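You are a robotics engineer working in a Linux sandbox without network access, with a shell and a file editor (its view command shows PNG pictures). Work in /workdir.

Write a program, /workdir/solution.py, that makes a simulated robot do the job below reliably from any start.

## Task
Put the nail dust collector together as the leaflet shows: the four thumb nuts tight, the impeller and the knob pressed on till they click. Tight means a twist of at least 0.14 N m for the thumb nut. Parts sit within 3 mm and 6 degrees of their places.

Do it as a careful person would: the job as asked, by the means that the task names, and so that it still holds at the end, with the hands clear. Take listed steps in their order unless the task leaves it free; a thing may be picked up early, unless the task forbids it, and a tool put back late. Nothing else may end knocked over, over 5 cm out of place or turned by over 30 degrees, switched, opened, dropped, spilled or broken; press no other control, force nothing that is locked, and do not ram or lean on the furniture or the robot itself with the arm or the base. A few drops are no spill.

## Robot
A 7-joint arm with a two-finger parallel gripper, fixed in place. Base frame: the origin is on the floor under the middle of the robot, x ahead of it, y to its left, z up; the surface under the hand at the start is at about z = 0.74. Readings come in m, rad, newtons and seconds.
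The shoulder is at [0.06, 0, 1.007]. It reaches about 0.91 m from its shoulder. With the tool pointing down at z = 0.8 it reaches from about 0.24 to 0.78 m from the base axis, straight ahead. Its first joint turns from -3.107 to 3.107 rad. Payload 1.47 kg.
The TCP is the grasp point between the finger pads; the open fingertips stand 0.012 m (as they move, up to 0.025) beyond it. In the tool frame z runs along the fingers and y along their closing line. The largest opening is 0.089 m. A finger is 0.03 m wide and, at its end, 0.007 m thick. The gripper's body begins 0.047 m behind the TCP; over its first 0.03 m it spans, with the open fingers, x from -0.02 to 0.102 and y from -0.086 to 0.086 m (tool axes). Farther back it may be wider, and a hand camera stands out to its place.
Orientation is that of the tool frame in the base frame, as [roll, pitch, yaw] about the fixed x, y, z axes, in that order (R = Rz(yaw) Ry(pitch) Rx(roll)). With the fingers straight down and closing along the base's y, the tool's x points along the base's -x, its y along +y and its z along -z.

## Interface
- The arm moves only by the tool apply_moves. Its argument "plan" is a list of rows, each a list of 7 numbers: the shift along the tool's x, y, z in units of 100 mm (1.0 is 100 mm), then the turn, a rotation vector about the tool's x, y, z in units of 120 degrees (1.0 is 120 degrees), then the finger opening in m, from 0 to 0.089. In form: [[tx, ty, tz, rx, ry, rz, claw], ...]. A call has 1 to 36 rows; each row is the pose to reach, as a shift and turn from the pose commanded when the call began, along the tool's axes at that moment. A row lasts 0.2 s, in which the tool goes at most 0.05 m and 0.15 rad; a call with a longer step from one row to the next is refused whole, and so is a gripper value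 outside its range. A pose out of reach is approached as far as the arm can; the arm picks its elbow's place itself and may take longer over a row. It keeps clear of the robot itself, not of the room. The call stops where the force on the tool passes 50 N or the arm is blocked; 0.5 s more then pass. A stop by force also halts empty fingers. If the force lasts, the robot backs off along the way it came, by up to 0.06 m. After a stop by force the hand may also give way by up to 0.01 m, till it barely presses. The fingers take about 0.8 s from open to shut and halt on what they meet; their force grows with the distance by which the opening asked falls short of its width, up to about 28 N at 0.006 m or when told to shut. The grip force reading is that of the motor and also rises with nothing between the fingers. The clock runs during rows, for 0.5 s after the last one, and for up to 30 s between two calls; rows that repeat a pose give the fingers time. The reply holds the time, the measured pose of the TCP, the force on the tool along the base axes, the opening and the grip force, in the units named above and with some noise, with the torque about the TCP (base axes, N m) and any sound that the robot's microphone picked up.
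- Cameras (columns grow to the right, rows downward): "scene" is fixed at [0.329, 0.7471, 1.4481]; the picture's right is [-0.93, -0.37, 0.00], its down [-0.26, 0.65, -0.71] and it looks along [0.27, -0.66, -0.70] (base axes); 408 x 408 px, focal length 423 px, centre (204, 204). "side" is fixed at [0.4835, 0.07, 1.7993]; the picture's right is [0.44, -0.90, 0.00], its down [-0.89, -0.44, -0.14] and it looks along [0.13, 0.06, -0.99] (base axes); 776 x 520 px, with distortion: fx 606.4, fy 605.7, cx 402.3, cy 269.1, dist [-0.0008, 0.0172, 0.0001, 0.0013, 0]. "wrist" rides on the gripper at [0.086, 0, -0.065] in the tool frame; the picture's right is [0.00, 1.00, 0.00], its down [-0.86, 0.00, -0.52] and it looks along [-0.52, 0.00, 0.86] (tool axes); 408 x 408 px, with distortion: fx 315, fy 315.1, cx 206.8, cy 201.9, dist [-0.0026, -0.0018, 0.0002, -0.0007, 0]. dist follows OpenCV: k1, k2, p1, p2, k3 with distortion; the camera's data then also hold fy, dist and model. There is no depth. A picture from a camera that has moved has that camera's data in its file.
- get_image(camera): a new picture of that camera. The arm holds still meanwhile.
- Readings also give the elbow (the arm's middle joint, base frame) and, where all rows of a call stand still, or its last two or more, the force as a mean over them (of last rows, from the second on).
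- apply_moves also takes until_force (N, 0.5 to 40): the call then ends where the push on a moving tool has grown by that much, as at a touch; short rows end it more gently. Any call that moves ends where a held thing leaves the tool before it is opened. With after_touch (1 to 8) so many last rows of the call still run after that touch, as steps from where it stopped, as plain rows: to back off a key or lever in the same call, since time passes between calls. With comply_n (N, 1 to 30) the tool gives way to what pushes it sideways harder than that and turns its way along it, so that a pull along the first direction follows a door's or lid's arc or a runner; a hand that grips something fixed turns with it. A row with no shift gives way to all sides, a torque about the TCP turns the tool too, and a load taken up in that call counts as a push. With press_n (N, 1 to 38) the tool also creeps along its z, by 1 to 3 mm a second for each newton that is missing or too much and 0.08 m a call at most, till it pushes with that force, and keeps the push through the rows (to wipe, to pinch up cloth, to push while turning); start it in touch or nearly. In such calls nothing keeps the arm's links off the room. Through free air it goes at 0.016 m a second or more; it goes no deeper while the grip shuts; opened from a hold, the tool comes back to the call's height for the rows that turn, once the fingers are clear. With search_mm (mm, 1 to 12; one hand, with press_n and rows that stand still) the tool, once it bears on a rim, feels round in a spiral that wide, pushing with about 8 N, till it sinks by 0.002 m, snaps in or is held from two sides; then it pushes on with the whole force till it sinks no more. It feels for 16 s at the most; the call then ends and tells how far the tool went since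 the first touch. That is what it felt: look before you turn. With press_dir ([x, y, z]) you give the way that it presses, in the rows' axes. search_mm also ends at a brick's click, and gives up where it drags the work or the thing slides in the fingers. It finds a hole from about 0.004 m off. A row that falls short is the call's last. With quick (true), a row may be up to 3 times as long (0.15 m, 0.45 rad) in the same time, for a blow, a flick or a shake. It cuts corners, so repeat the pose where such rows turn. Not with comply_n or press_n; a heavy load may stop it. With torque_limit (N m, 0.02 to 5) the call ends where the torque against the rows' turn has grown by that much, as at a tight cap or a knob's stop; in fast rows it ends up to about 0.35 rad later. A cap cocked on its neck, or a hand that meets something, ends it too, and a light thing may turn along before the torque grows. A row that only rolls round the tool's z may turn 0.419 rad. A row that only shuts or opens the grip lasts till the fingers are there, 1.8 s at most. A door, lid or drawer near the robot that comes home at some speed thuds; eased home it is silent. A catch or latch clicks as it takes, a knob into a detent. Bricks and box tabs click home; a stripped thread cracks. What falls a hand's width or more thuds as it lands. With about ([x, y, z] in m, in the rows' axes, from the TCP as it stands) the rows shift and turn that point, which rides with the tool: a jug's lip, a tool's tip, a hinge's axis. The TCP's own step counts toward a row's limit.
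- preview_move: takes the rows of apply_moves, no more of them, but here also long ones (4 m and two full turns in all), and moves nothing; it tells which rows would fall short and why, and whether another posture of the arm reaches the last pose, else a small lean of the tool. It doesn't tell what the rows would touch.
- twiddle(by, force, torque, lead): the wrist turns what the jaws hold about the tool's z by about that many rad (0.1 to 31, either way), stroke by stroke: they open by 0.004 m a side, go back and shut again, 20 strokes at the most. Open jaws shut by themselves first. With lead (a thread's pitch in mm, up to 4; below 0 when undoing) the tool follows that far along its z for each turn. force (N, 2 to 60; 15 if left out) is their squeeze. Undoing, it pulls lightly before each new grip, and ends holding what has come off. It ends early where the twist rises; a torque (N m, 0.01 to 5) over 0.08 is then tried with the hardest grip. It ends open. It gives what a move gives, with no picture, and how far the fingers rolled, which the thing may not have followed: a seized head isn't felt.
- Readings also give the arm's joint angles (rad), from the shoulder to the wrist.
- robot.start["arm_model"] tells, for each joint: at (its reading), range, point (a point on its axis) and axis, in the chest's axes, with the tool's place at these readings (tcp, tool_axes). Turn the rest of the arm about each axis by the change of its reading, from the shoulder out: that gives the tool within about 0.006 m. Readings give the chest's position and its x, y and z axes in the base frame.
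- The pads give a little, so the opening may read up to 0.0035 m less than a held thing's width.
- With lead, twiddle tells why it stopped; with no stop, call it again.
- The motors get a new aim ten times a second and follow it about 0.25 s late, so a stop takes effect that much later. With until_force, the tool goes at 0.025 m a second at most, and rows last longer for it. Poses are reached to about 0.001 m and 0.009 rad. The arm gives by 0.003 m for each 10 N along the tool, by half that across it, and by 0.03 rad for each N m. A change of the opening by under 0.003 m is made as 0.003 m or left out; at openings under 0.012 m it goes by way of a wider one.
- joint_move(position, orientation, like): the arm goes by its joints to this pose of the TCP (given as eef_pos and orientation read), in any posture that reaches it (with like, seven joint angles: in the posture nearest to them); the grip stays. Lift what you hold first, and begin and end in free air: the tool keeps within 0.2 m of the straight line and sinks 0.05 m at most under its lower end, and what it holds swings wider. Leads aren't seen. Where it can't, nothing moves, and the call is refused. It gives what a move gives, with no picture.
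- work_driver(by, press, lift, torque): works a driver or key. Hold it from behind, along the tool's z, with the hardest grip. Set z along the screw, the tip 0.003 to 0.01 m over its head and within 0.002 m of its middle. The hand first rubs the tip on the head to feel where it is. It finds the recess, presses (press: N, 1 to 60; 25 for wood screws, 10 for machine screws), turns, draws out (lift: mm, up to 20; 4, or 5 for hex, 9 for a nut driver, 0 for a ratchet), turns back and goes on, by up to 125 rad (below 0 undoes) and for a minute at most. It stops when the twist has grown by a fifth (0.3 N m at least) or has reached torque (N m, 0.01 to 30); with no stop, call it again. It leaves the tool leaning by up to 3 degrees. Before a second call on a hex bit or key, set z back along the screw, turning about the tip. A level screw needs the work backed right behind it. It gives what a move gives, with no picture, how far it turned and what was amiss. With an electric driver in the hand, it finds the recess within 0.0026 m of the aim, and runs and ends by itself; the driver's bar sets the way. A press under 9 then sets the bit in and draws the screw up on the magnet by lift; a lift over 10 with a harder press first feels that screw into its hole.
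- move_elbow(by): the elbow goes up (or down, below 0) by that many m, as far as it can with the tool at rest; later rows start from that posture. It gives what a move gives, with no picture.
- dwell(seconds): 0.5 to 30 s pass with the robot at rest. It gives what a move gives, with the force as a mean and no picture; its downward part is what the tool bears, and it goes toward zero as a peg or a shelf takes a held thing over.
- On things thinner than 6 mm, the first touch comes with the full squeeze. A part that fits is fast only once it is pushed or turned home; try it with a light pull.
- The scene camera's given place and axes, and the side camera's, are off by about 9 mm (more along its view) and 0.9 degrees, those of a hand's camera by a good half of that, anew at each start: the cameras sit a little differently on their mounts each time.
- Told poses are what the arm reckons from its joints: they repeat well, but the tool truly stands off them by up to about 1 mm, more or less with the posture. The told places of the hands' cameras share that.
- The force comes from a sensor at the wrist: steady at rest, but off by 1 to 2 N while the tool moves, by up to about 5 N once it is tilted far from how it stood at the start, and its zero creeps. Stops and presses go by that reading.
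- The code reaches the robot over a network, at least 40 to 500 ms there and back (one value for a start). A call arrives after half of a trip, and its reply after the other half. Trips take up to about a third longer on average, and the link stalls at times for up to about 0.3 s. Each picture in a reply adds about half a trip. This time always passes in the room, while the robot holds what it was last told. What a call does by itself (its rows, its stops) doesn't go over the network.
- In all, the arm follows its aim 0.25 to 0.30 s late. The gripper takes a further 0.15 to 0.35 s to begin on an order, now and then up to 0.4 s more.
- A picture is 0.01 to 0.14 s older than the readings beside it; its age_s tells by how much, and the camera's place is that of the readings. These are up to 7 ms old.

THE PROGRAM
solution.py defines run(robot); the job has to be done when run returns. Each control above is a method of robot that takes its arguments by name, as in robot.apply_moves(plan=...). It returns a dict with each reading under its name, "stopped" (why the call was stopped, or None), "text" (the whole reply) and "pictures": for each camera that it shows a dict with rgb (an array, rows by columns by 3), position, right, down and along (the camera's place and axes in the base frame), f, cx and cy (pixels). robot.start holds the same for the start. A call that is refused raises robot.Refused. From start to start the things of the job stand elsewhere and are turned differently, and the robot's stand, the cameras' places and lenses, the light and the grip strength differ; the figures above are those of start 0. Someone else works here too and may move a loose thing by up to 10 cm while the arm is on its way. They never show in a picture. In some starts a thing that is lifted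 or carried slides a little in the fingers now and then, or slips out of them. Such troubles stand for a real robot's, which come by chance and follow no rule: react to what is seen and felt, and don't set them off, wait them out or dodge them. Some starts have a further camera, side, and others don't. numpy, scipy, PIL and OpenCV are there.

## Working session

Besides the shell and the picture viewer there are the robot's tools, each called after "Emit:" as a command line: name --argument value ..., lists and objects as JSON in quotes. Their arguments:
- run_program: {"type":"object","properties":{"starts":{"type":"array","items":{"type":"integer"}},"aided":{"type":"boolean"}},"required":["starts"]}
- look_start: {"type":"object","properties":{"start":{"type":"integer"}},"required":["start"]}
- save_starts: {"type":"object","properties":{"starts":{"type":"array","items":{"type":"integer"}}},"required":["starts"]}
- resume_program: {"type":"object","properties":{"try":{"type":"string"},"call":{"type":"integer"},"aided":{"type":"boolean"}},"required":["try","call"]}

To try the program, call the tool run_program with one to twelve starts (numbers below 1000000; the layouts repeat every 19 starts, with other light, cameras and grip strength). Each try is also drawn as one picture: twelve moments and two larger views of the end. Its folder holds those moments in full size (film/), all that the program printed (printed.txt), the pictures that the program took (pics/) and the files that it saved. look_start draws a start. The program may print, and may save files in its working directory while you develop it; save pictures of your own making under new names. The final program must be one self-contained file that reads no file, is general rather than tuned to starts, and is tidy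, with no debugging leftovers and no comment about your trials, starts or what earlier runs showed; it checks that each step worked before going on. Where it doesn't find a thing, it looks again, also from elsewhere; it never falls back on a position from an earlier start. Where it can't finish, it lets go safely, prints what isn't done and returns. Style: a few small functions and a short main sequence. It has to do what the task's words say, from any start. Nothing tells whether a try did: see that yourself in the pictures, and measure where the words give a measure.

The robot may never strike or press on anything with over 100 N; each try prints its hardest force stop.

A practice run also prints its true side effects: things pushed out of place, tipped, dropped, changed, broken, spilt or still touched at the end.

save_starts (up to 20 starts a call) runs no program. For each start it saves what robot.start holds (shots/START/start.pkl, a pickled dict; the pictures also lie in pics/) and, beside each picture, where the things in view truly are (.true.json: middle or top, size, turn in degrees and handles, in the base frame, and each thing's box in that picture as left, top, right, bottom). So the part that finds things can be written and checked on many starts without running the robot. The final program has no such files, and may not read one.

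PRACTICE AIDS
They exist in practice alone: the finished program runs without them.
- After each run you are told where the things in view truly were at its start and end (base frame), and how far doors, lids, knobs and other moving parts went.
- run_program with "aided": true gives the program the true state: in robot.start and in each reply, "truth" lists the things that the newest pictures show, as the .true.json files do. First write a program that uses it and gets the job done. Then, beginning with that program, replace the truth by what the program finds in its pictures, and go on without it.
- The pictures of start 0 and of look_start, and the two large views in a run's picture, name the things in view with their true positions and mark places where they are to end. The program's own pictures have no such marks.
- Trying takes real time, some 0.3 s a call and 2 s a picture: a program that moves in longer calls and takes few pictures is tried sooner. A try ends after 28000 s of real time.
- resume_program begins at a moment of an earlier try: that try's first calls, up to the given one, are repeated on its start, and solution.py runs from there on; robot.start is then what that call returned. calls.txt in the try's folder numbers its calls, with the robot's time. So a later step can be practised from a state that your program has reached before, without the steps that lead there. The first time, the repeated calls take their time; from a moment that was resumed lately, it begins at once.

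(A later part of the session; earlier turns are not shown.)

```bash
cd /workdir; wc -l src/*.py; cat src/a_geometry.py src/b_parts.py src/c_hand.py
```

```text
   73 src/a_geometry.py
  205 src/b_parts.py
   73 src/c_hand.py
  269 src/d_vision.py
  131 src/e_arm.py
   96 src/f_plan.py
  155 src/g_job.py
  139 src/h_handle.py
  201 src/i_steps.py
 1342 total
"""Assembles the nail dust collector: sleeves, fan frame, thumb nuts, impeller, cover, filter, grille, knob."""
from copy import copy
from dataclasses import dataclass
from functools import lru_cache
from itertools import product

import cv2
import numpy as np
from scipy.optimize import least_squares
from scipy.spatial.transform import Rotation

MM = 0.001
DEG = np.pi / 180
UP = np.array([0.0, 0.0, 1.0])
FINGERS_DOWN = np.diag([1.0, -1.0, -1.0, 1.0])
inverse = np.linalg.inv
norm = np.linalg.norm


class Trouble(Exception):
    """A step did not go as planned."""


# ---------------------------------------------------------------- poses

def pose(xyz=(0, 0, 0), yaw=0.0, lean=0.0):
    """A 4 x 4 pose whose x axis has the given heading and is raised by lean."""
    result = np.eye(4)
    result[:3, :3] = Rotation.from_euler("ZY", [yaw, -lean]).as_matrix()
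    result[:3, 3] = xyz
    return result


def nudge(step):
    """The pose of a shift and a rotation vector."""
    result = pose(step[:3])
    result[:3, :3] = Rotation.from_rotvec(step[3:]).as_matrix()
    return result


def gap(start, end):
    """The shift and rotation vector from one pose to another, in the axes of the first."""
    between = inverse(start) @ end
    return np.r_[between[:3, 3], Rotation.from_matrix(between[:3, :3]).as_rotvec()]


def raised(where, height):
    return pose((0, 0, height)) @ where


def levelled(where, height):
    return pose((*where[:2, 3], height), heading(where))


def apply(where, points):
    return points @ where[:3, :3].T + where[:3, 3]


def heading(where):
    return np.arctan2(where[1, 0], where[0, 0])


def tilt(where):
    return np.arccos(min(1.0, abs(where[2, 2])))


def wrap(angle, period=2 * np.pi):
    return (angle + period / 2) % period - period / 2


def unit(vector):
    return vector / np.maximum(norm(vector, axis=-1, keepdims=True), 1e-9)



# ---------------------------------------------------------------- shapes

@dataclass
class Prism:
    """An upright cylinder (half is its radius) or box (half its two sides), in mm."""
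    half: tuple
    low: float = -np.inf
    high: float = np.inf
    at: tuple = (0, 0)

    def distance(self, points):
        u, v, z = points[..., 0] - self.at[0], points[..., 1] - self.at[1], points[..., 2]
        if len(self.half) == 1:
            side = np.hypot(u, v) - self.half[0]
        else:
            side = np.maximum(abs(u) - self.half[0], abs(v) - self.half[1])
        return np.maximum(side, np.maximum(self.low - z, z - self.high))

    def rims(self, face):
        """Points round both rims, and the way out at each; an open end has its rim at 0 or at face."""
        if len(self.half) == 1:
            angles = np.linspace(0, 2 * np.pi, int(12 + 2.4 * self.half[0]), endpoint=False)
            out = np.c_[np.cos(angles), np.sin(angles)]
            plan = out * self.half
        else:
            plan, out = [], []
            for axis, sign in product((0, 1), (-1, 1)):
                for along in np.linspace(-1, 1, int(self.half[1 - axis] / 3) + 2):
                    out.append(np.roll([sign, 0], axis))
                    plan.append(np.roll([sign, along], axis) * self.half)
        levels = np.nan_to_num([self.low, self.high], neginf=0, posinf=face)
        points = np.vstack([np.c_[np.add(plan, self.at), np.full(len(plan), z)] for z in levels])
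        return points, np.tile(np.c_[out, np.zeros(len(out))], (2, 1))


class Hole(Prism):
    """A prism that is cut out of those before it."""


class Bulk(Prism):
    """A prism that stands for something without plain edges."""


class Rounded(Prism):
    """A prism whose upper rim is plain only where it faces away from the camera."""


@dataclass
class Tint:
    """A colour and its spread: logarithms of red to green, of blue to green and of green, less the board's."""
    middle: tuple
    spread: tuple

    def likeness(self, tones):
        return np.exp(-0.5 * (((tones - np.float32(self.middle)) / np.float32(self.spread)) ** 2).sum(axis=-1))


class Shape:
    """A body of prisms, with points on its hull and on its sharp level edges."""

    def __init__(self, prisms):
        self.prisms, self.face = prisms, prisms[0].high * MM
        rims = [(type(prism), *prism.rims(prisms[0].high)) for prism in prisms]
        self.hull = np.vstack([points for sort, points, _ in rims if sort is not Hole]) * MM
        self.height, self.radius = self.hull[:, 2].max(), norm(self.hull[:, :2], axis=1).max()
        points, out, facing = map(np.vstack, zip(*((points, out, out * (sort is Rounded) * (points[:, 2:] > 0))
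                                                   for sort, points, out in rims if sort is not Bulk)))
        filled = sum(self.distance((points + 0.2 * (a * out + b * UP)) * MM) < 0 for a, b in product((-1, 1), (-1, 1)))
        sharp = filled % 2 == 1
        self.edges, self.tangents, self.facing = points[sharp] * MM, np.cross(UP, out[sharp]), facing[sharp]

    def distance(self, points):
        """How far points lie outside the body."""
        points, result = points / MM, np.inf
        for prism in self.prisms:
            own = prism.distance(points)
            result = np.maximum(result, -own) if type(prism) is Hole else np.minimum(result, own)
        return result * MM


@dataclass
class Hold:
    """Where a part can be gripped: the fingers' lowest place (mm), their heading and the width between them.

    inset scales how far from the pads' edge the part is taken; play is how much wider the fingers open."""
    place: tuple
    turn: float
    width: float
    cost: float = 0.0
    inset: float = 1.0
    play: float = 9.0

    @property
    def opening(self):
        return (self.width + self.play) * MM


def pinches(width, levels, turn=0.0):
    """Holds across a small part: low and central, or for tight places narrow, higher up and at the pads' edges."""
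    return [Hold((0, 0, levels[0]), turn, width)] + [
        Hold((0, 0, level), turn, width, 5 + 3 * rank + 4 * abs(inset - 1), inset, 4.5)
        for rank, level in enumerate(levels) for inset in (1.0, 0.5, 1.5, 0.15, 1.85)]


class Kind(Shape):
    """One kind of part, with its frame in its foot. It looks the same after a turn by period (0: any).

    It is lifted by its holds and may be dragged by its handles."""

    def __init__(self, name, count, tint, period, prisms, holds=(), handles=()):
        super().__init__(prisms)
        self.name, self.count, self.tint, self.period, self.upright = name, count, tint, period, self
        self.holds, self.handles = holds, [*holds, *handles]


class Toppled(Kind):
    """A small round part that has gone over towards x by a quarter turn from the way it stood before."""

    def __init__(self, before, period):
        self.name, self.upright, self.before, self.period = before.name, before.upright, before, period
        self.height = np.ptp(before.hull[:, 0])
        self.roll = pose((-before.height / 2, 0, self.height / 2), lean=-np.pi / 2)
        self.hull, self.edges = apply(self.roll, before.hull), apply(self.roll, before.edges)
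        self.tangents, self.facing = before.tangents @ self.roll[:3, :3].T, before.facing
        self.radius, widths = norm(self.hull[:, :2], axis=1).max(), np.ptp(self.hull, axis=0) / MM
        self.holds = self.handles = [hold for turn in range(4 if period else 1) for hold in
                                     pinches(widths[1 - turn % 2], (1.8, 0.42 * widths[2]), turn * np.pi / 2)]

    def distance(self, points):
        return self.before.distance(apply(inverse(self.roll), points))


@dataclass(eq=False)
class Part:
    kind: Shape
    pose: np.ndarray

    @property
    def middle(self):
        return apply(self.pose, UP * self.kind.height / 2)

    @property
    def hull(self):
        return apply(self.pose, self.kind.hull)

    def distance(self, points):
        return self.kind.distance(apply(inverse(self.pose), points))

    def clearance(self, others):
        """The narrowest gap to any of the others."""
        own = self.hull
        low, high = own.min(axis=0) - 20 * MM, own.max(axis=0) + 20 * MM
        near = [other for other in others if all((other.hull.max(axis=0) > low) & (other.hull.min(axis=0) < high))]
        return min([20 * MM] + [min(self.distance(other.hull).min(), other.distance(own).min()) for other in near])


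# ---------------------------------------------------------------- the parts (x to the right, y to the back)

CORNERS = [(u * 41.25, v * 41.25) for u, v in ((-1, 1), (1, -1), (1, 1), (-1, -1))]
FAN, SPINDLE = (-18, 0), (70, -30)
BOARD_THICKNESS = 8 * MM
STUDS = [(FAN[0] + u, v) for u, v in CORNERS]
COPPER = Tint((0.42, 0.0, 0.1), (0.12, 0.08, 0.8))


def pin(low, high, at=(0, 0)):
    return [Bulk((2.7,), low, high - 1.5, at), Prism((1.8,), high - 3, high, at)]


BASE = Kind("base", 1, Tint((0.16, 0.14, 0.15), (0.06, 0.06, 0.35)), 2 * np.pi, [
    Prism((88.2, 73.2), 17, 20.2), Bulk((89.5, 74.5), 0, 18.5), Prism((91.2, 76.2), 12, 17.1),
    Prism((94.5, 79.5), 1.5, 11), Prism((15.7, 34.7), 21, 33.6, (66, 0)), *sum((pin(20, 68, at) for at in STUDS), [])])
SLEEVE = Kind("sleeve", 4, Tint((-0.5, 0.6, -0.2), (0.25, 0.2, 0.8)), 0, [
    Prism((7.7,), 0, 12), Hole((3.3,))], pinches(16, (1.8, 7)))
FRAME = Kind("fan frame", 1, Tint((0.15, 0.12, -1.1), (0.1, 0.1, 0.5)), np.pi / 2, [
    Prism((46,), 0, 25), *(Prism((7.2,), 0, 25, at) for at in CORNERS),
    *(Bulk((5,), 0, 25, (0.84 * u, 0.84 * v)) for u, v in CORNERS), Hole((42.8,)),
    *(Hole((3.3,), at=at) for at in CORNERS), Bulk((43, 2), 0, 3), Bulk((2, 43), 0, 3), Bulk((16,), 0, 4),
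    Prism((15.3,), 0, 7.5), *pin(7.5, 19)],
    [Hold((0, 0, 9), turn * DEG, 5) for turn in range(0, 90, 15)],
    [Hold((43.2, 0, 7), side * np.pi / 2, 6) for side in (-1, 1)])
NUT = Kind("thumb nut", 4, Tint((0.4, -0.9, 0.0), (0.2, 0.45, 1.0)), 0, [
    Prism((11.1,), 3.2, 12), Prism((7,), 0, 12), Hole((3.1,))], pinches(23, (2.2, 7)))
IMPELLER = Kind("impeller", 1, Tint((0.82, -0.28, -0.1), (0.17, 0.15, 0.8)), 0, [
    Bulk((40,), 0, 14), Rounded((16,), 0, 26)], [Hold((0, 0, 16.5), 0, 32)])
COVER = Kind("cover", 1, Tint((0.17, 0.08, 0.65), (0.06, 0.05, 0.3)), 2 * np.pi, [
    Prism((94.8, 79.8), 0, 91.6), Hole((61.8, 61.8), low=63, at=FAN),
    Hole((52.6, 52.6), high=63, at=FAN), Hole((92, 77), high=61), *pin(91, 102.5, SPINDLE)],
    [Hold((u, v, 68), turn + flip, width, cost) for flip in (0, np.pi) for u, v, turn, width, cost in (
        (69.5, 0, np.pi / 2, 51, 0), (-87.5, 0, np.pi / 2, 15, 3), (0, 71, 0, 18, 1), (0, -71, 0, 18, 1))],
    [Hold((u, side * v, 82), turn + flip, width) for flip in (0, np.pi) for side in (-1, 1) for u, v, turn, width in (
        (69.5, 45, np.pi / 2, 51), (-87.5, 45, np.pi / 2, 15), (27, 71, 0, 18), (-63, 71, 0, 18))])
FILTER = Kind("filter", 1, Tint((-0.15, 0.3, -0.5), (0.15, 0.1, 0.6)), np.pi, [
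    Prism((60.9, 60.9), 0.4, 19.7), *(Hole((27.1, 57.1), at=(u, 0)) for u in (-30.1, 30.1)), Bulk((58, 58), 0, 7)],
    [Hold((0, 0, 9), np.pi / 2, 6), *(Hold((30, 59, 9), flip, 4, 20) for flip in (0, np.pi))])
GRILLE = Kind("grille", 1, COPPER, np.pi, [
    Prism((60.7, 60.7), 3, 5.6), *(Hole((26.3, 55.3), at=(u, 0)) for u in (-29.1, 29.1)), Bulk((56, 56), 0, 5),
    *(Prism((56, 1.8), 4, 5.6, (0, v)) for v in (-24, 24)), Bulk((3, 16), 5, 20)], [Hold((0, 0, 7.6), np.pi / 2, 6)])
KNOB = Kind("knob", 1, COPPER, 0, [
    Prism((11.1,), 10, 16.8), Bulk((11.9,), 0, 15.5), Prism((11.9,), 0, 1), Hole((3.5,), high=9)], pinches(24, (3, 9)))
KINDS = [BASE, COVER, FILTER, GRILLE, FRAME, IMPELLER, SLEEVE, NUT, KNOB]
LYING = [Toppled(SLEEVE, np.pi), Toppled(NUT, 2 * np.pi), Toppled(KNOB, 2 * np.pi)]
TOPPLED = LYING + [Toppled(kind, 0) for kind in LYING[1:]]


# ---------------------------------------------------------------- the robot's build

SHOULDER = np.array([0.06, 0.0, 1.007])
UPPER_ARM, FOREARM = 0.2977, 0.3512
WIDE_OPEN = 0.089
PAD = 15 * MM
LENS, SIGHT = np.array([0.086, 0.0, -0.065]), np.array([-0.517, 0.0, 0.856])

# Points on the outline of an open fingertip as the hand camera sees it, and the way out at each (tool frame, mm).
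OUTLINE = np.array([*((x, 44.5, 10.9, 0, -1, 0) for x in range(-10, 11, 4)),
                    *((16.2, y, 9.8, 1, 0, 1) for y in (48.0, 48.7, 49.4, 50.1)),
                    *((16.2, 51.4, z, 0, 1, 0) for z in (1, 3, 5, 7))])


def fingertip(opening):
    """How far the fingertips stand beyond the TCP."""
    return np.interp(opening, [0, 0.016, 0.03, 0.05, 0.07, 0.089], [24.2, 25.1, 24.9, 22.7, 18.8, 12.3]) * MM


def fingers(opening):
    """Boxes round both fingers and their knuckles, in the tool's frame."""
    tip = fingertip(opening) / MM
    return [Prism((wide, thick / 2), tip - back, tip - front, (0, side * (opening / MM + thick) / 2))
            for side in (-1, 1) for wide, thick, front, back in ((15, 7, 0, 7.2), (15, 13.5, 7.2, 44), (18, 41, 44, 95))]


@lru_cache
def hand(opening):
    return Shape(fingers(opening) + [Prism((22, 55), -77, -47), Prism((37, 55), -150, -77),
                                     Prism((9, 20), -150, -95, (-46, 0)), Prism((28, 20), -105, -47, (88, 0))])


def grip_pose(hold, lean):
    """The tool in the part's frame; a leaning tool grips with the low corners of its fingertips."""
    inward = hold.inset * min(PAD, 1.7 * MM / max(np.sin(lean), 1e-6))
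    place = np.multiply(hold.place, MM) + UP * inward * abs(np.sin(lean))
    return pose(place, hold.turn, lean) @ FINGERS_DOWN @ pose((PAD - inward, 0, -fingertip(hold.width * MM)))


def azimuth(point):
    return np.arctan2(point[1] - SHOULDER[1], point[0] - SHOULDER[0])


HOME = pose((0.45, 0.15, 1.03), azimuth((0.45, 0.15))) @ FINGERS_DOWN


def posture(tool):
    """Joint angles for a tool pose with the elbow up, and the reach that is left over."""
    along = tool[:3, 2]
    flange = tool[:3, 3] - 0.247 * along - SHOULDER
    forearm = unit(flange)
    for _ in range(8):
        outward = unit(forearm - (forearm @ along) * along)
        wrist = flange - 0.076 * outward
        swing = np.arctan2(wrist[1], wrist[0])
        bend = np.arccos(np.clip((wrist @ wrist - UPPER_ARM ** 2 - FOREARM ** 2) / (2 * UPPER_ARM * FOREARM), -1, 1))
        lift = np.arctan2(norm(wrist[:2]), wrist[2]) - 0.1773
        lift -= np.arctan2(FOREARM * np.sin(bend), UPPER_ARM + FOREARM * np.cos(bend))
        forearm = pose(yaw=swing, lean=np.pi / 2 - lift - bend - 0.4)[:3, 0]
    across, hinge = pose(yaw=swing)[:3, 1], np.cross(forearm, along)
    joints = [swing, lift, 0.0, bend + 0.4,
              np.arctan2(np.cross(across, hinge) @ forearm, across @ hinge),
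              np.arccos(np.clip(forearm @ along, -1, 1)),
              np.arctan2(np.cross(outward, tool[:3, 0]) @ along, outward @ tool[:3, 0])]
    return np.array(joints), UPPER_ARM + FOREARM - norm(wrist)


def reachable(tool, spare=8 * MM):
    """Whether the arm gets there well clear of its limits and of a stretched wrist."""
    joints, left = posture(tool)
    return left > spare and joints[3] < 2.72 and abs(joints[4]) < 1.9 and joints[5] > 0.3 and abs(joints[6]) < 2.7
```

```bash
cd /workdir; cat src/d_vision.py src/e_arm.py
```

```text
# ---------------------------------------------------------------- seeing

class View:
    """A picture with its camera; mount corrects the camera's given place."""

    def __init__(self, picture, mount=np.eye(4), tool=None, opening=0.0):
        self.told = pose(picture["position"])
        self.told[:3, :3] = Rotation.from_matrix(np.c_[picture["right"], picture["down"], picture["along"]]).as_matrix()
        self.camera, self.tool = self.told @ mount, tool
        self.focus = np.array([picture["f"], picture.get("fy", picture["f"])])
        self.centre = np.array([picture["cx"], picture["cy"]])
        self.dist = picture.get("dist", np.zeros(5))
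        rgb = cv2.GaussianBlur(picture["rgb"].astype(np.float32), (0, 0), 0.6)
        red, green, blue = np.log(rgb + 4).transpose(2, 0, 1)
        self.tones = np.dstack([red - green, blue - green, green])
        self.slopes = [cv2.Scharr(rgb, -1, *way) / 32 for way in ((1, 0), (0, 1))]
        self.clear = np.ones(rgb.shape[:2], np.float32)
        if tool is not None:
            self.clear = self.without([apply(tool, box.rims(0)[0] * MM) for box in fingers(opening)]).clear

    def without(self, hulls):
        """The view with these bodies blanked out."""
        view, clear = copy(self), self.clear.copy()
        for hull in hulls:
            cv2.fillConvexPoly(clear, cv2.convexHull(self.project(hull).round().astype(np.int32)), 0)
        view.clear = cv2.erode(clear, np.ones((7, 7)), borderValue=0)
        return view

    def project(self, points):
        local = apply(inverse(self.camera), points)
        flat = np.clip(local[..., :2] / np.maximum(local[..., 2:], 0.01), -1.5, 1.5)
        k1, k2, p1, p2 = self.dist[:4]
        square = (flat ** 2).sum(axis=-1, keepdims=True)
        scale = 1 + k1 * square + k2 * square ** 2 + 2 * (flat @ [[p2], [p1]])
        return (flat * scale + square * [p2, p1]) * self.focus + self.centre

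    def sees(self, points, parts):
        """Which points lie in the picture with no finger and no part before them."""
        seen = sample(self.clear, self.project(points)[None])[0] > 0.9
        steps = np.r_[0.8, 1.6, np.arange(3, 30, 2), np.arange(30, 140, 4)] * MM
        rays = points[:, None] + unit(self.camera[:3, 3] - points)[:, None] * steps[:, None]
        for part in parts:
            near = (norm(rays - part.middle, axis=-1) < part.kind.radius + part.kind.height / 2) & seen[:, None]
            inside = np.zeros_like(near)
            inside[near] = part.distance(rays[near]) < -0.1 * MM
            seen &= ~inside.any(axis=1)
        return seen


def sample(image, pixels):
    return cv2.remap(image, pixels.astype(np.float32), None, cv2.INTER_LINEAR)


def edge_strips(part, view, others, motions, reach):
    """Across each visible edge point: how edge-like the picture is, and how far each motion shifts the point."""
    points, tangents = apply(part.pose, part.kind.edges), part.kind.tangents @ part.pose[:3, :3].T
    plain = ((points - view.camera[:3, 3]) @ part.pose[:3, :3] * part.kind.facing).sum(axis=1) >= 0
    seen = plain & view.sees(points, [part] + others)
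    points, tangents = points[seen], tangents[seen]
    if not len(points):
        return np.zeros((0, len(reach))), np.zeros((0, len(motions)))
    pixels = view.project(points)
    along = unit(view.project(points + tangents * MM) - pixels)
    across = along[:, ::-1] * (1, -1)
    shifts = [((view.project(apply(motion, points)) - pixels) * across).sum(axis=1) for motion in motions]
    strips = pixels[:, None] + across[:, None] * reach[:, None]
    slopes = np.stack([sum(sample(slope, strips + along[:, None] * k) for k in (-1.5, 0, 1.5)) / 3
                       for slope in view.slopes], axis=-1)
    strength = norm(np.einsum("nsck,nk->nsc", slopes, across), axis=2)
    strength -= norm(np.einsum("nsck,nk->nsc", slopes, along), axis=2)
    return np.maximum(strength, 0) * sample(view.clear, strips), np.transpose(shifts)


def edge_peaks(strength, reach):
    """Where in the strips the edges lie, to a fraction of a pixel, and how much each counts."""
    before, after = np.roll(strength, 1, axis=1), np.roll(strength, -1, axis=1)
    peak = (strength > before) & (strength >= after) & (strength > 1.2)
    places = reach + 0.25 * (after - before) / np.maximum(2 * strength - before - after, 1e-9)
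    return places, peak * strength / (strength + 3)


def fit(part, views, others, spread, axes=np.eye(4)):
    """Lays the part's edges on those in the views and tells which share of them was met.

    spread is how far the part may be off along and about the given axes, in mm and degrees."""
    frame = pose(part.middle) @ pose(-axes[:3, 3]) @ axes
    spread = np.multiply(spread, [MM] * 3 + [DEG] * 3)
    start, state, reach = part.pose, np.zeros(6), np.arange(-30, 30.1, 0.5)
    draws = np.random.default_rng(0).normal(size=(1500, 6))

    def motion(amounts):
        return frame @ nudge(amounts * spread) @ inverse(frame)

    for scale in (1.0, 0.3, 0.0):
        small = [motion(state + 0.01 * step) @ inverse(motion(state)) for step in np.eye(6)]
        strength, shifts = map(np.vstack, zip(*(edge_strips(part, view, others, small, reach) for view in views)))
        if len(shifts) < 10:
            part.pose = start
            return 0.0
        shifts, rows = shifts * 100, np.arange(len(shifts))
        places, weights = edge_peaks(strength, reach)
        if scale:
            blur = max(0.8, 0.25 * scale * np.median(norm(shifts, axis=1)))
            near = np.max([np.roll(weights, k, axis=1) * np.exp(-k * k / (8 * blur ** 2)) for k in range(-16, 17)], axis=0)
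            trials = draws * scale
            columns = np.clip((trials @ shifts.T - reach[0]) * 2 + 0.5, 0, len(reach) - 1).astype(int)
            step = trials[np.argmax(near[rows, columns].mean(axis=1) - 0.004 * ((state + trials) ** 2).sum(axis=1))]
        else:
            step = np.zeros(6)
            for blur in (1.5, 1.5, 1.0, 1.0, 0.7, 0.7, 0.7):
                near = weights * np.exp(-0.5 * ((places - (shifts @ step)[:, None]) / blur) ** 2)
                pull = shifts.T * near.max(axis=1)
                step = np.linalg.solve(pull @ shifts + np.eye(6), pull @ places[rows, near.argmax(axis=1)] - state)
        state = state + step
        part.pose = motion(state) @ start
    return np.mean(near.max(axis=1) > 0.15)


def table_map(centre, half, cell):
    """A grid of points at the centre's height."""
    x, y = np.meshgrid(*(np.arange(-size, size + cell / 2, cell) for size in half), indexing="ij")
    return np.dstack([x, y, 0 * x]) + centre


def find_board(views, centre, half):
    """Two opposite corners of the green board, and its tones."""
    grid, cells, tones = table_map(centre, half, 5 * MM), [], []
    for view in views:
        pixels = view.project(grid)
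        tone, seen = sample(view.tones, pixels), sample(view.clear, pixels) > 0.9
        green = cv2.medianBlur(-tone[..., :2].mean(axis=2), 5)
        mask = seen & (green > 0.075) & (green < 0.25) & (abs(tone[..., 0] - tone[..., 1]) < 0.25)
        mask = cv2.morphologyEx(mask.astype(np.uint8), cv2.MORPH_OPEN, np.ones((5, 5))) > 0
        cells.append(grid[mask])
        tones.append(tone[mask])
    if sum(map(len, cells)) < 500:
        raise Trouble("the work board is not in sight")
    return np.percentile(np.vstack(cells), [0.3, 99.7], axis=0), np.median(np.vstack(tones), axis=0)


def likely_poses(kind, views, board_tones, centre, half, count):
    """The poses on the board at which the kind's colour fills its upper face and ends there, with their scores."""
    cell = 2 * MM
    grid = table_map(centre, half, cell)
    likeness, seen = 0, 0
    for view in views:
        pixels = view.project(grid + UP * kind.face)
        clear = sample(view.clear, pixels)
        likeness, seen = likeness + clear * kind.tint.likeness(sample(view.tones, pixels) - board_tones), seen + clear
    likeness = (likeness / (seen + 0.01)).astype(np.float32)
    patch = table_map(UP * kind.face, [np.ceil(kind.radius / cell + 5) * cell] * 2, cell)
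    found = []
    for yaw in np.arange(0, kind.period or 0.01, 5 * DEG):
        turned = apply(pose(yaw=-yaw), patch)
        face = (kind.distance(turned - UP * MM) < 0) & (kind.distance(turned + UP * MM) > 0)
        border = (cv2.dilate(face.astype(np.uint8), np.ones((9, 9))) > 0) & ~face
        score = cv2.filter2D(likeness, -1, face / face.sum() - 0.6 * border / border.sum(), borderType=0)
        peaks = np.argwhere((score == cv2.dilate(score, np.ones((9, 9)))) & (score > 0.08))
        found += [(score[i, j], pose(grid[i, j], yaw)) for i, j in peaks]
    return distinct(kind, found, count)


def distinct(kind, scored, count):
    """The best of the scored poses that differ clearly from one another."""
    kept = []
    for score, where in sorted(scored, key=lambda entry: -entry[0]):
        if len(kept) < count and not any(norm(step[:3]) < 15 * MM and abs(wrap(step[5], kind.period or 1)) < 20 * DEG
                                         for step in (gap(other, where) for _, other in kept)):
            kept.append((score, where))
    return kept


def recognise(kind, views, others, board_tones, centre, half):
    """The parts of a kind that lie about the centre, the surest first."""
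    found, loose = [], 1 if kind.period else 0
    for colour, where in likely_poses(kind, views, board_tones, centre, half, kind.count + 3):
        part = Part(kind, where)
        if all(other.distance(where[:3, 3] + 3 * MM * UP) > 0 for other in others):
            found.append((fit(part, views, others, (3, 3, 0.7, 1.5 * loose, 1.5 * loose, 3 * loose)) + colour / 2, part))
    sure = []
    for score, part in sorted(found, key=lambda entry: -entry[0]):
        if score > 0.8 and all(norm(part.middle - other.middle) > 1.5 * kind.radius for other in sure):
            sure.append(part)
    return sure


def unexplained(kind, views, others):
    """The views without the known parts that have much the same colour as this kind."""
    hulls = [part.hull for part in others if kind.tint.likeness(np.float32(part.kind.upright.tint.middle)) > 0.1]
    return [view.without(hulls) for view in views]


def rests(part, others, board):
    """Whether the part could lie there: on the table, the board or another part, and inside none."""
    foot, room = part.hull[:, 2].min() - board[0, 2], part.clearance(others)
    on_table = foot > -BOARD_THICKNESS - 4 * MM and part.middle[0] > board[0, 0] - 0.05
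    return on_table and (foot < 3 * MM or room < 4 * MM) and room > -3 * MM


def attitudes(kind, where):
    """Ways in which a part may lie where its colour was seen, each with the tilt that is left open (degrees)."""
    ways = [way for way in TOPPLED if way.upright is kind]
    if not ways:
        return [(Part(kind, where), 4)]
    middle = apply(where, 0.85 * kind.face * UP)
    return [(Part(way, pose(middle, yaw * DEG, lean * DEG) @ pose(-UP * way.height / 2)), give)
            for way in [kind] + ways for lean, give in ((0, 0), (0, 8), (28, 8), (-28, 8))
            for yaw in range(0, 360 if lean or way.period else 1, 30)]


def recognise_fallen(kind, views, others, board, board_tones, guess):
    """The part near a guessed pose as seen from two sides, at any height and whichever way up; None if there is none."""
    plain, patches, found = unexplained(kind, views, others), [], [(0.72, None)]
    for level in board[0, 2] + np.arange(-16, 105, 4) * MM:
        patches += likely_poses(kind, plain, board_tones, np.r_[guess[:2, 3], level], [kind.radius + 0.07] * 2, 2)
    places = sorted(patches, key=lambda patch: -patch[0])[:4] if kind.period else distinct(kind, patches, 2)
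    for part, give in [(Part(kind, guess), 0)] + [way for _, where in places for way in attitudes(kind, where)]:
        share = fit(part, views, others, (2, 2, 3, give, give, 12 if part.kind in LYING else give))
        if rests(part, others, board):
            found.append((share - 0.01 * give + 0.08 * (part.kind in TOPPLED), part))
    return max(found, key=lambda entry: entry[0])[1]


def sight_marks(views, board_tones, centre, half):
    """The tops of the sleeves and nuts: their rough places, and each one's pixel in each view."""
    marks, sightings = [], []
    for view, kind in product(views, (SLEEVE, NUT)):
        for part in recognise(kind, [view], [], board_tones, centre, half):
            top = apply(part.pose, UP * kind.face)
            if all(norm(mark - top[:2]) > 15 * MM for mark in marks):
                marks.append(top[:2])
            sightings.append((view, np.argmin(norm(marks - top[:2], axis=1)), kind.face, view.project(top)))
    return marks, sightings


def sight_fingertips(views):
    """The middle of each open fingertip's dark outline, as a point and as the pixel where it is seen."""
    view, sightings = views[0], []
    slopes = np.mean([np.dstack(np.gradient(view.tones[..., 2])[::-1]) for view in views], axis=0)
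    for side in (-1, 1):
        points, out = (apply(view.tool, rows * (1, side, 1) * MM) for rows in (OUTLINE[:, :3], OUTLINE[:, 3:]))
        pixels = view.project(points)
        across = unit(view.project(points + out - view.tool[:3, 3]) - pixels)
        for reach in (30, 1.5):
            shifts = np.array(list(product(np.linspace(-reach, reach, 61), repeat=2)))
            pixels = pixels + shifts[np.argmax((sample(slopes, pixels + shifts[:, None]) * across).sum(axis=(1, 2)))]
        sightings.append((points.mean(axis=0), view.project(points.mean(axis=0)) + (pixels - view.project(points))[0]))
    return sightings


def calibrate(views, marks, sightings, height):
    """The camera's mount, the fingers' offset from the told TCP and the board's height on which all sightings agree."""
    def errors(state, tips, scale):
        places, offset = state[9:].reshape(-1, 2), views[0].tool[:3, :2] @ state[6:8]
        for view in views:
            view.camera = view.told @ nudge(state[:6])
        misses = [view.project(np.r_[places[mark], state[8] + face]) - pixel for view, mark, face, pixel in sightings]
        return np.r_[np.arcsinh(np.ravel(misses) / scale), state[3:6] * 20, state[6:8] / MM, (state[8] - height) * 50,
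                     np.ravel([views[0].project(point + offset) - pixel for point, pixel in tips]) * 10]

    state = np.r_[np.zeros(8), height, np.ravel(marks)]
    for scale in (3.0, 0.5, 0.5):
        result = least_squares(errors, state, x_scale=MM, args=(sight_fingertips(views), scale))
        state = result.x
    if len(sightings) < len(marks) + 10 or np.median(abs(result.fun)) > 1.5:
        raise Trouble("the hand camera's place could not be measured")
    return nudge(state[:6]), pose((*state[6:8], 0)), state[8]


# ---------------------------------------------------------------- moving

def line(start, end, stride, turn=0.09):
    """Evenly spaced poses on the straight way."""
    step = gap(start, end)
    count = int(max(norm(step[:3]) / stride, norm(step[3:]) / turn)) + 1
    return [start @ nudge(step * share) for share in np.arange(1, count + 1) / count]


def route(start, *legs):
    """Poses along straight legs, each given by its end and its stride."""
    poses = [start]
    for end, stride in legs:
        poses += line(poses[-1], end, stride)
    return poses[1:]


def slant(tool):
    """What is left of a tool pose without its place and heading."""
    return inverse(pose(tool[:3, 3], heading(tool))) @ tool


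def arc(start, end):
    """Poses on a way round the shoulder that starts and ends gently and keeps the camera off the robot's side."""
    def polar(tool):
        swing = azimuth(tool[:3, 3])
        return np.array([swing, norm((tool[:3, 3] - SHOULDER)[:2]), tool[2, 3], wrap(heading(tool) - swing)])

    first, change, turn = polar(start), polar(end) - polar(start), gap(slant(start), slant(end))
    count = int(max(norm(change[:3]) / 0.028, (abs(change[0] + change[3]) + norm(turn)) / 0.09)) + 2
    poses = []
    for share in (1 - np.cos(np.linspace(0, np.pi, count + 1)[1:])) / 2:
        swing, radius, height, yaw = first + share * change
        place = [SHOULDER[0] + radius * np.cos(swing), SHOULDER[1] + radius * np.sin(swing), height]
        poses.append(pose(place, swing + yaw) @ slant(start) @ nudge(turn * share))
    return poses


def passage(start, end):
    """An arc with the tool's slant changed on the way, first or last, whichever suits the arm best."""
    stops = [here @ inverse(slant(here)) @ slant(there) for here, there in ((start, end), (end, start))]
    ways = [arc(start, end)] + [arc(start, stop) + arc(stop, end) for stop in stops]
    return min(ways, key=lambda way: sum(not reachable(tool, 0) for tool in way))


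class Arm:
    """The robot's controls in terms of tool poses, and its latest readings."""

    def __init__(self, robot):
        self.robot, self.opening, self.sounds, self.snags = robot, WIDE_OPEN, "", []
        self.mount, self.offset = np.eye(4), np.eye(4)
        self.note(robot.start)

    def note(self, reply):
        told = nudge(np.r_[reply["eef_pos"], Rotation.from_euler("xyz", reply["orientation"]).as_rotvec()])
        self.tool = self.aim = told @ self.offset
        self.joints, self.width, self.stopped = reply["joint angles"], reply["gripper_width"], reply["stopped"]
        self.listen(reply)

    def listen(self, reply):
        self.sounds += str(reply.get("heard") or "")

    def follow(self, poses, **options):
        """Runs through the poses; False if that was stopped on the way.

        Rows count from the pose last commanded, which is reckoned along and drawn towards the measured one."""
        back = inverse(self.offset)
        while poses:
            turns = np.cumsum([norm(gap(*pair)[3:]) for pair in zip([self.aim] + poses, poses[:36])])
            start, batch, poses = self.aim, poses[:sum(turns < 3.1)], poses[sum(turns < 3.1):]
            steps = [gap(start @ back, goal @ back) / np.repeat([0.1, 120 * DEG], 3) for goal in batch]
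            self.note(self.robot.apply_moves(plan=[[*map(float, step), self.opening] for step in steps], **options))
            if self.stopped:
                return False
            if "torque_limit" in options:
                self.aim = batch[-1]
            elif "press_n" not in options:
                trust = min(0.3 + norm(gap(start, batch[-1])[:3]) / 0.15, 1.0)
                self.aim = batch[-1] @ nudge(gap(batch[-1], self.tool) * np.repeat([trust, 0.3], 3))
        return True

    def glide(self, poses):
        """Runs through poses in free air."""
        if not self.follow(poses):
            raise Trouble(f"the arm was stopped: {self.stopped}")
        if norm(gap(self.tool, poses[-1])[:3]) > 6 * MM:
            raise Trouble("a place was out of reach")

    def rise(self, height):
        if not self.follow(line(self.aim, raised(self.aim, height), 5 * MM)):
            raise Trouble(f"the arm was stopped: {self.stopped}")

    def feel(self, force, *legs):
        """Moves along straight legs and tells whether something was touched."""
        return not self.follow(route(self.aim, *legs), until_force=force)

    def approach(self, *legs):
        """Moves along straight legs on which nothing should be in the way."""
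        if self.feel(5, *legs) and norm(gap(self.tool, legs[-1][0])[:3]) > 1.5 * MM:
            self.balk("something is in the hand's way")

    def balk(self, reason):
        """Gives up at this pose and remembers it, so that another is tried next."""
        self.snags.append(self.tool)
        raise Trouble(reason)

    def grip(self, opening):
        self.opening = float(np.clip(opening, 0, WIDE_OPEN))
        if not self.follow([self.aim]):
            self.follow([self.aim])

    def bear_down(self, force, rows=10):
        """Pushes straight down and gives way sideways."""
        self.follow([self.aim] * rows, press_n=force, press_dir=(-UP @ self.aim[:3, :3]).tolist(), comply_n=2)

    @property
    def contorted(self):
        return abs(self.joints[2]) > 1.0 or abs(self.joints[4]) > 2.3 or self.joints[5] < 0

    def unfold(self):
        """Goes by the joints to the home pose, with the elbow up and the camera away from the robot."""
        angles = Rotation.from_matrix(HOME[:3, :3]).as_euler("xyz")
        self.note(self.robot.joint_move(position=HOME[:3, 3].tolist(), orientation=angles.tolist(),
                                        like=posture(HOME)[0].tolist()))

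    def look(self):
        reply = self.robot.get_image(camera="wrist")
        self.listen(reply)
        return View(reply["pictures"]["wrist"], self.mount, self.tool, self.width)
```

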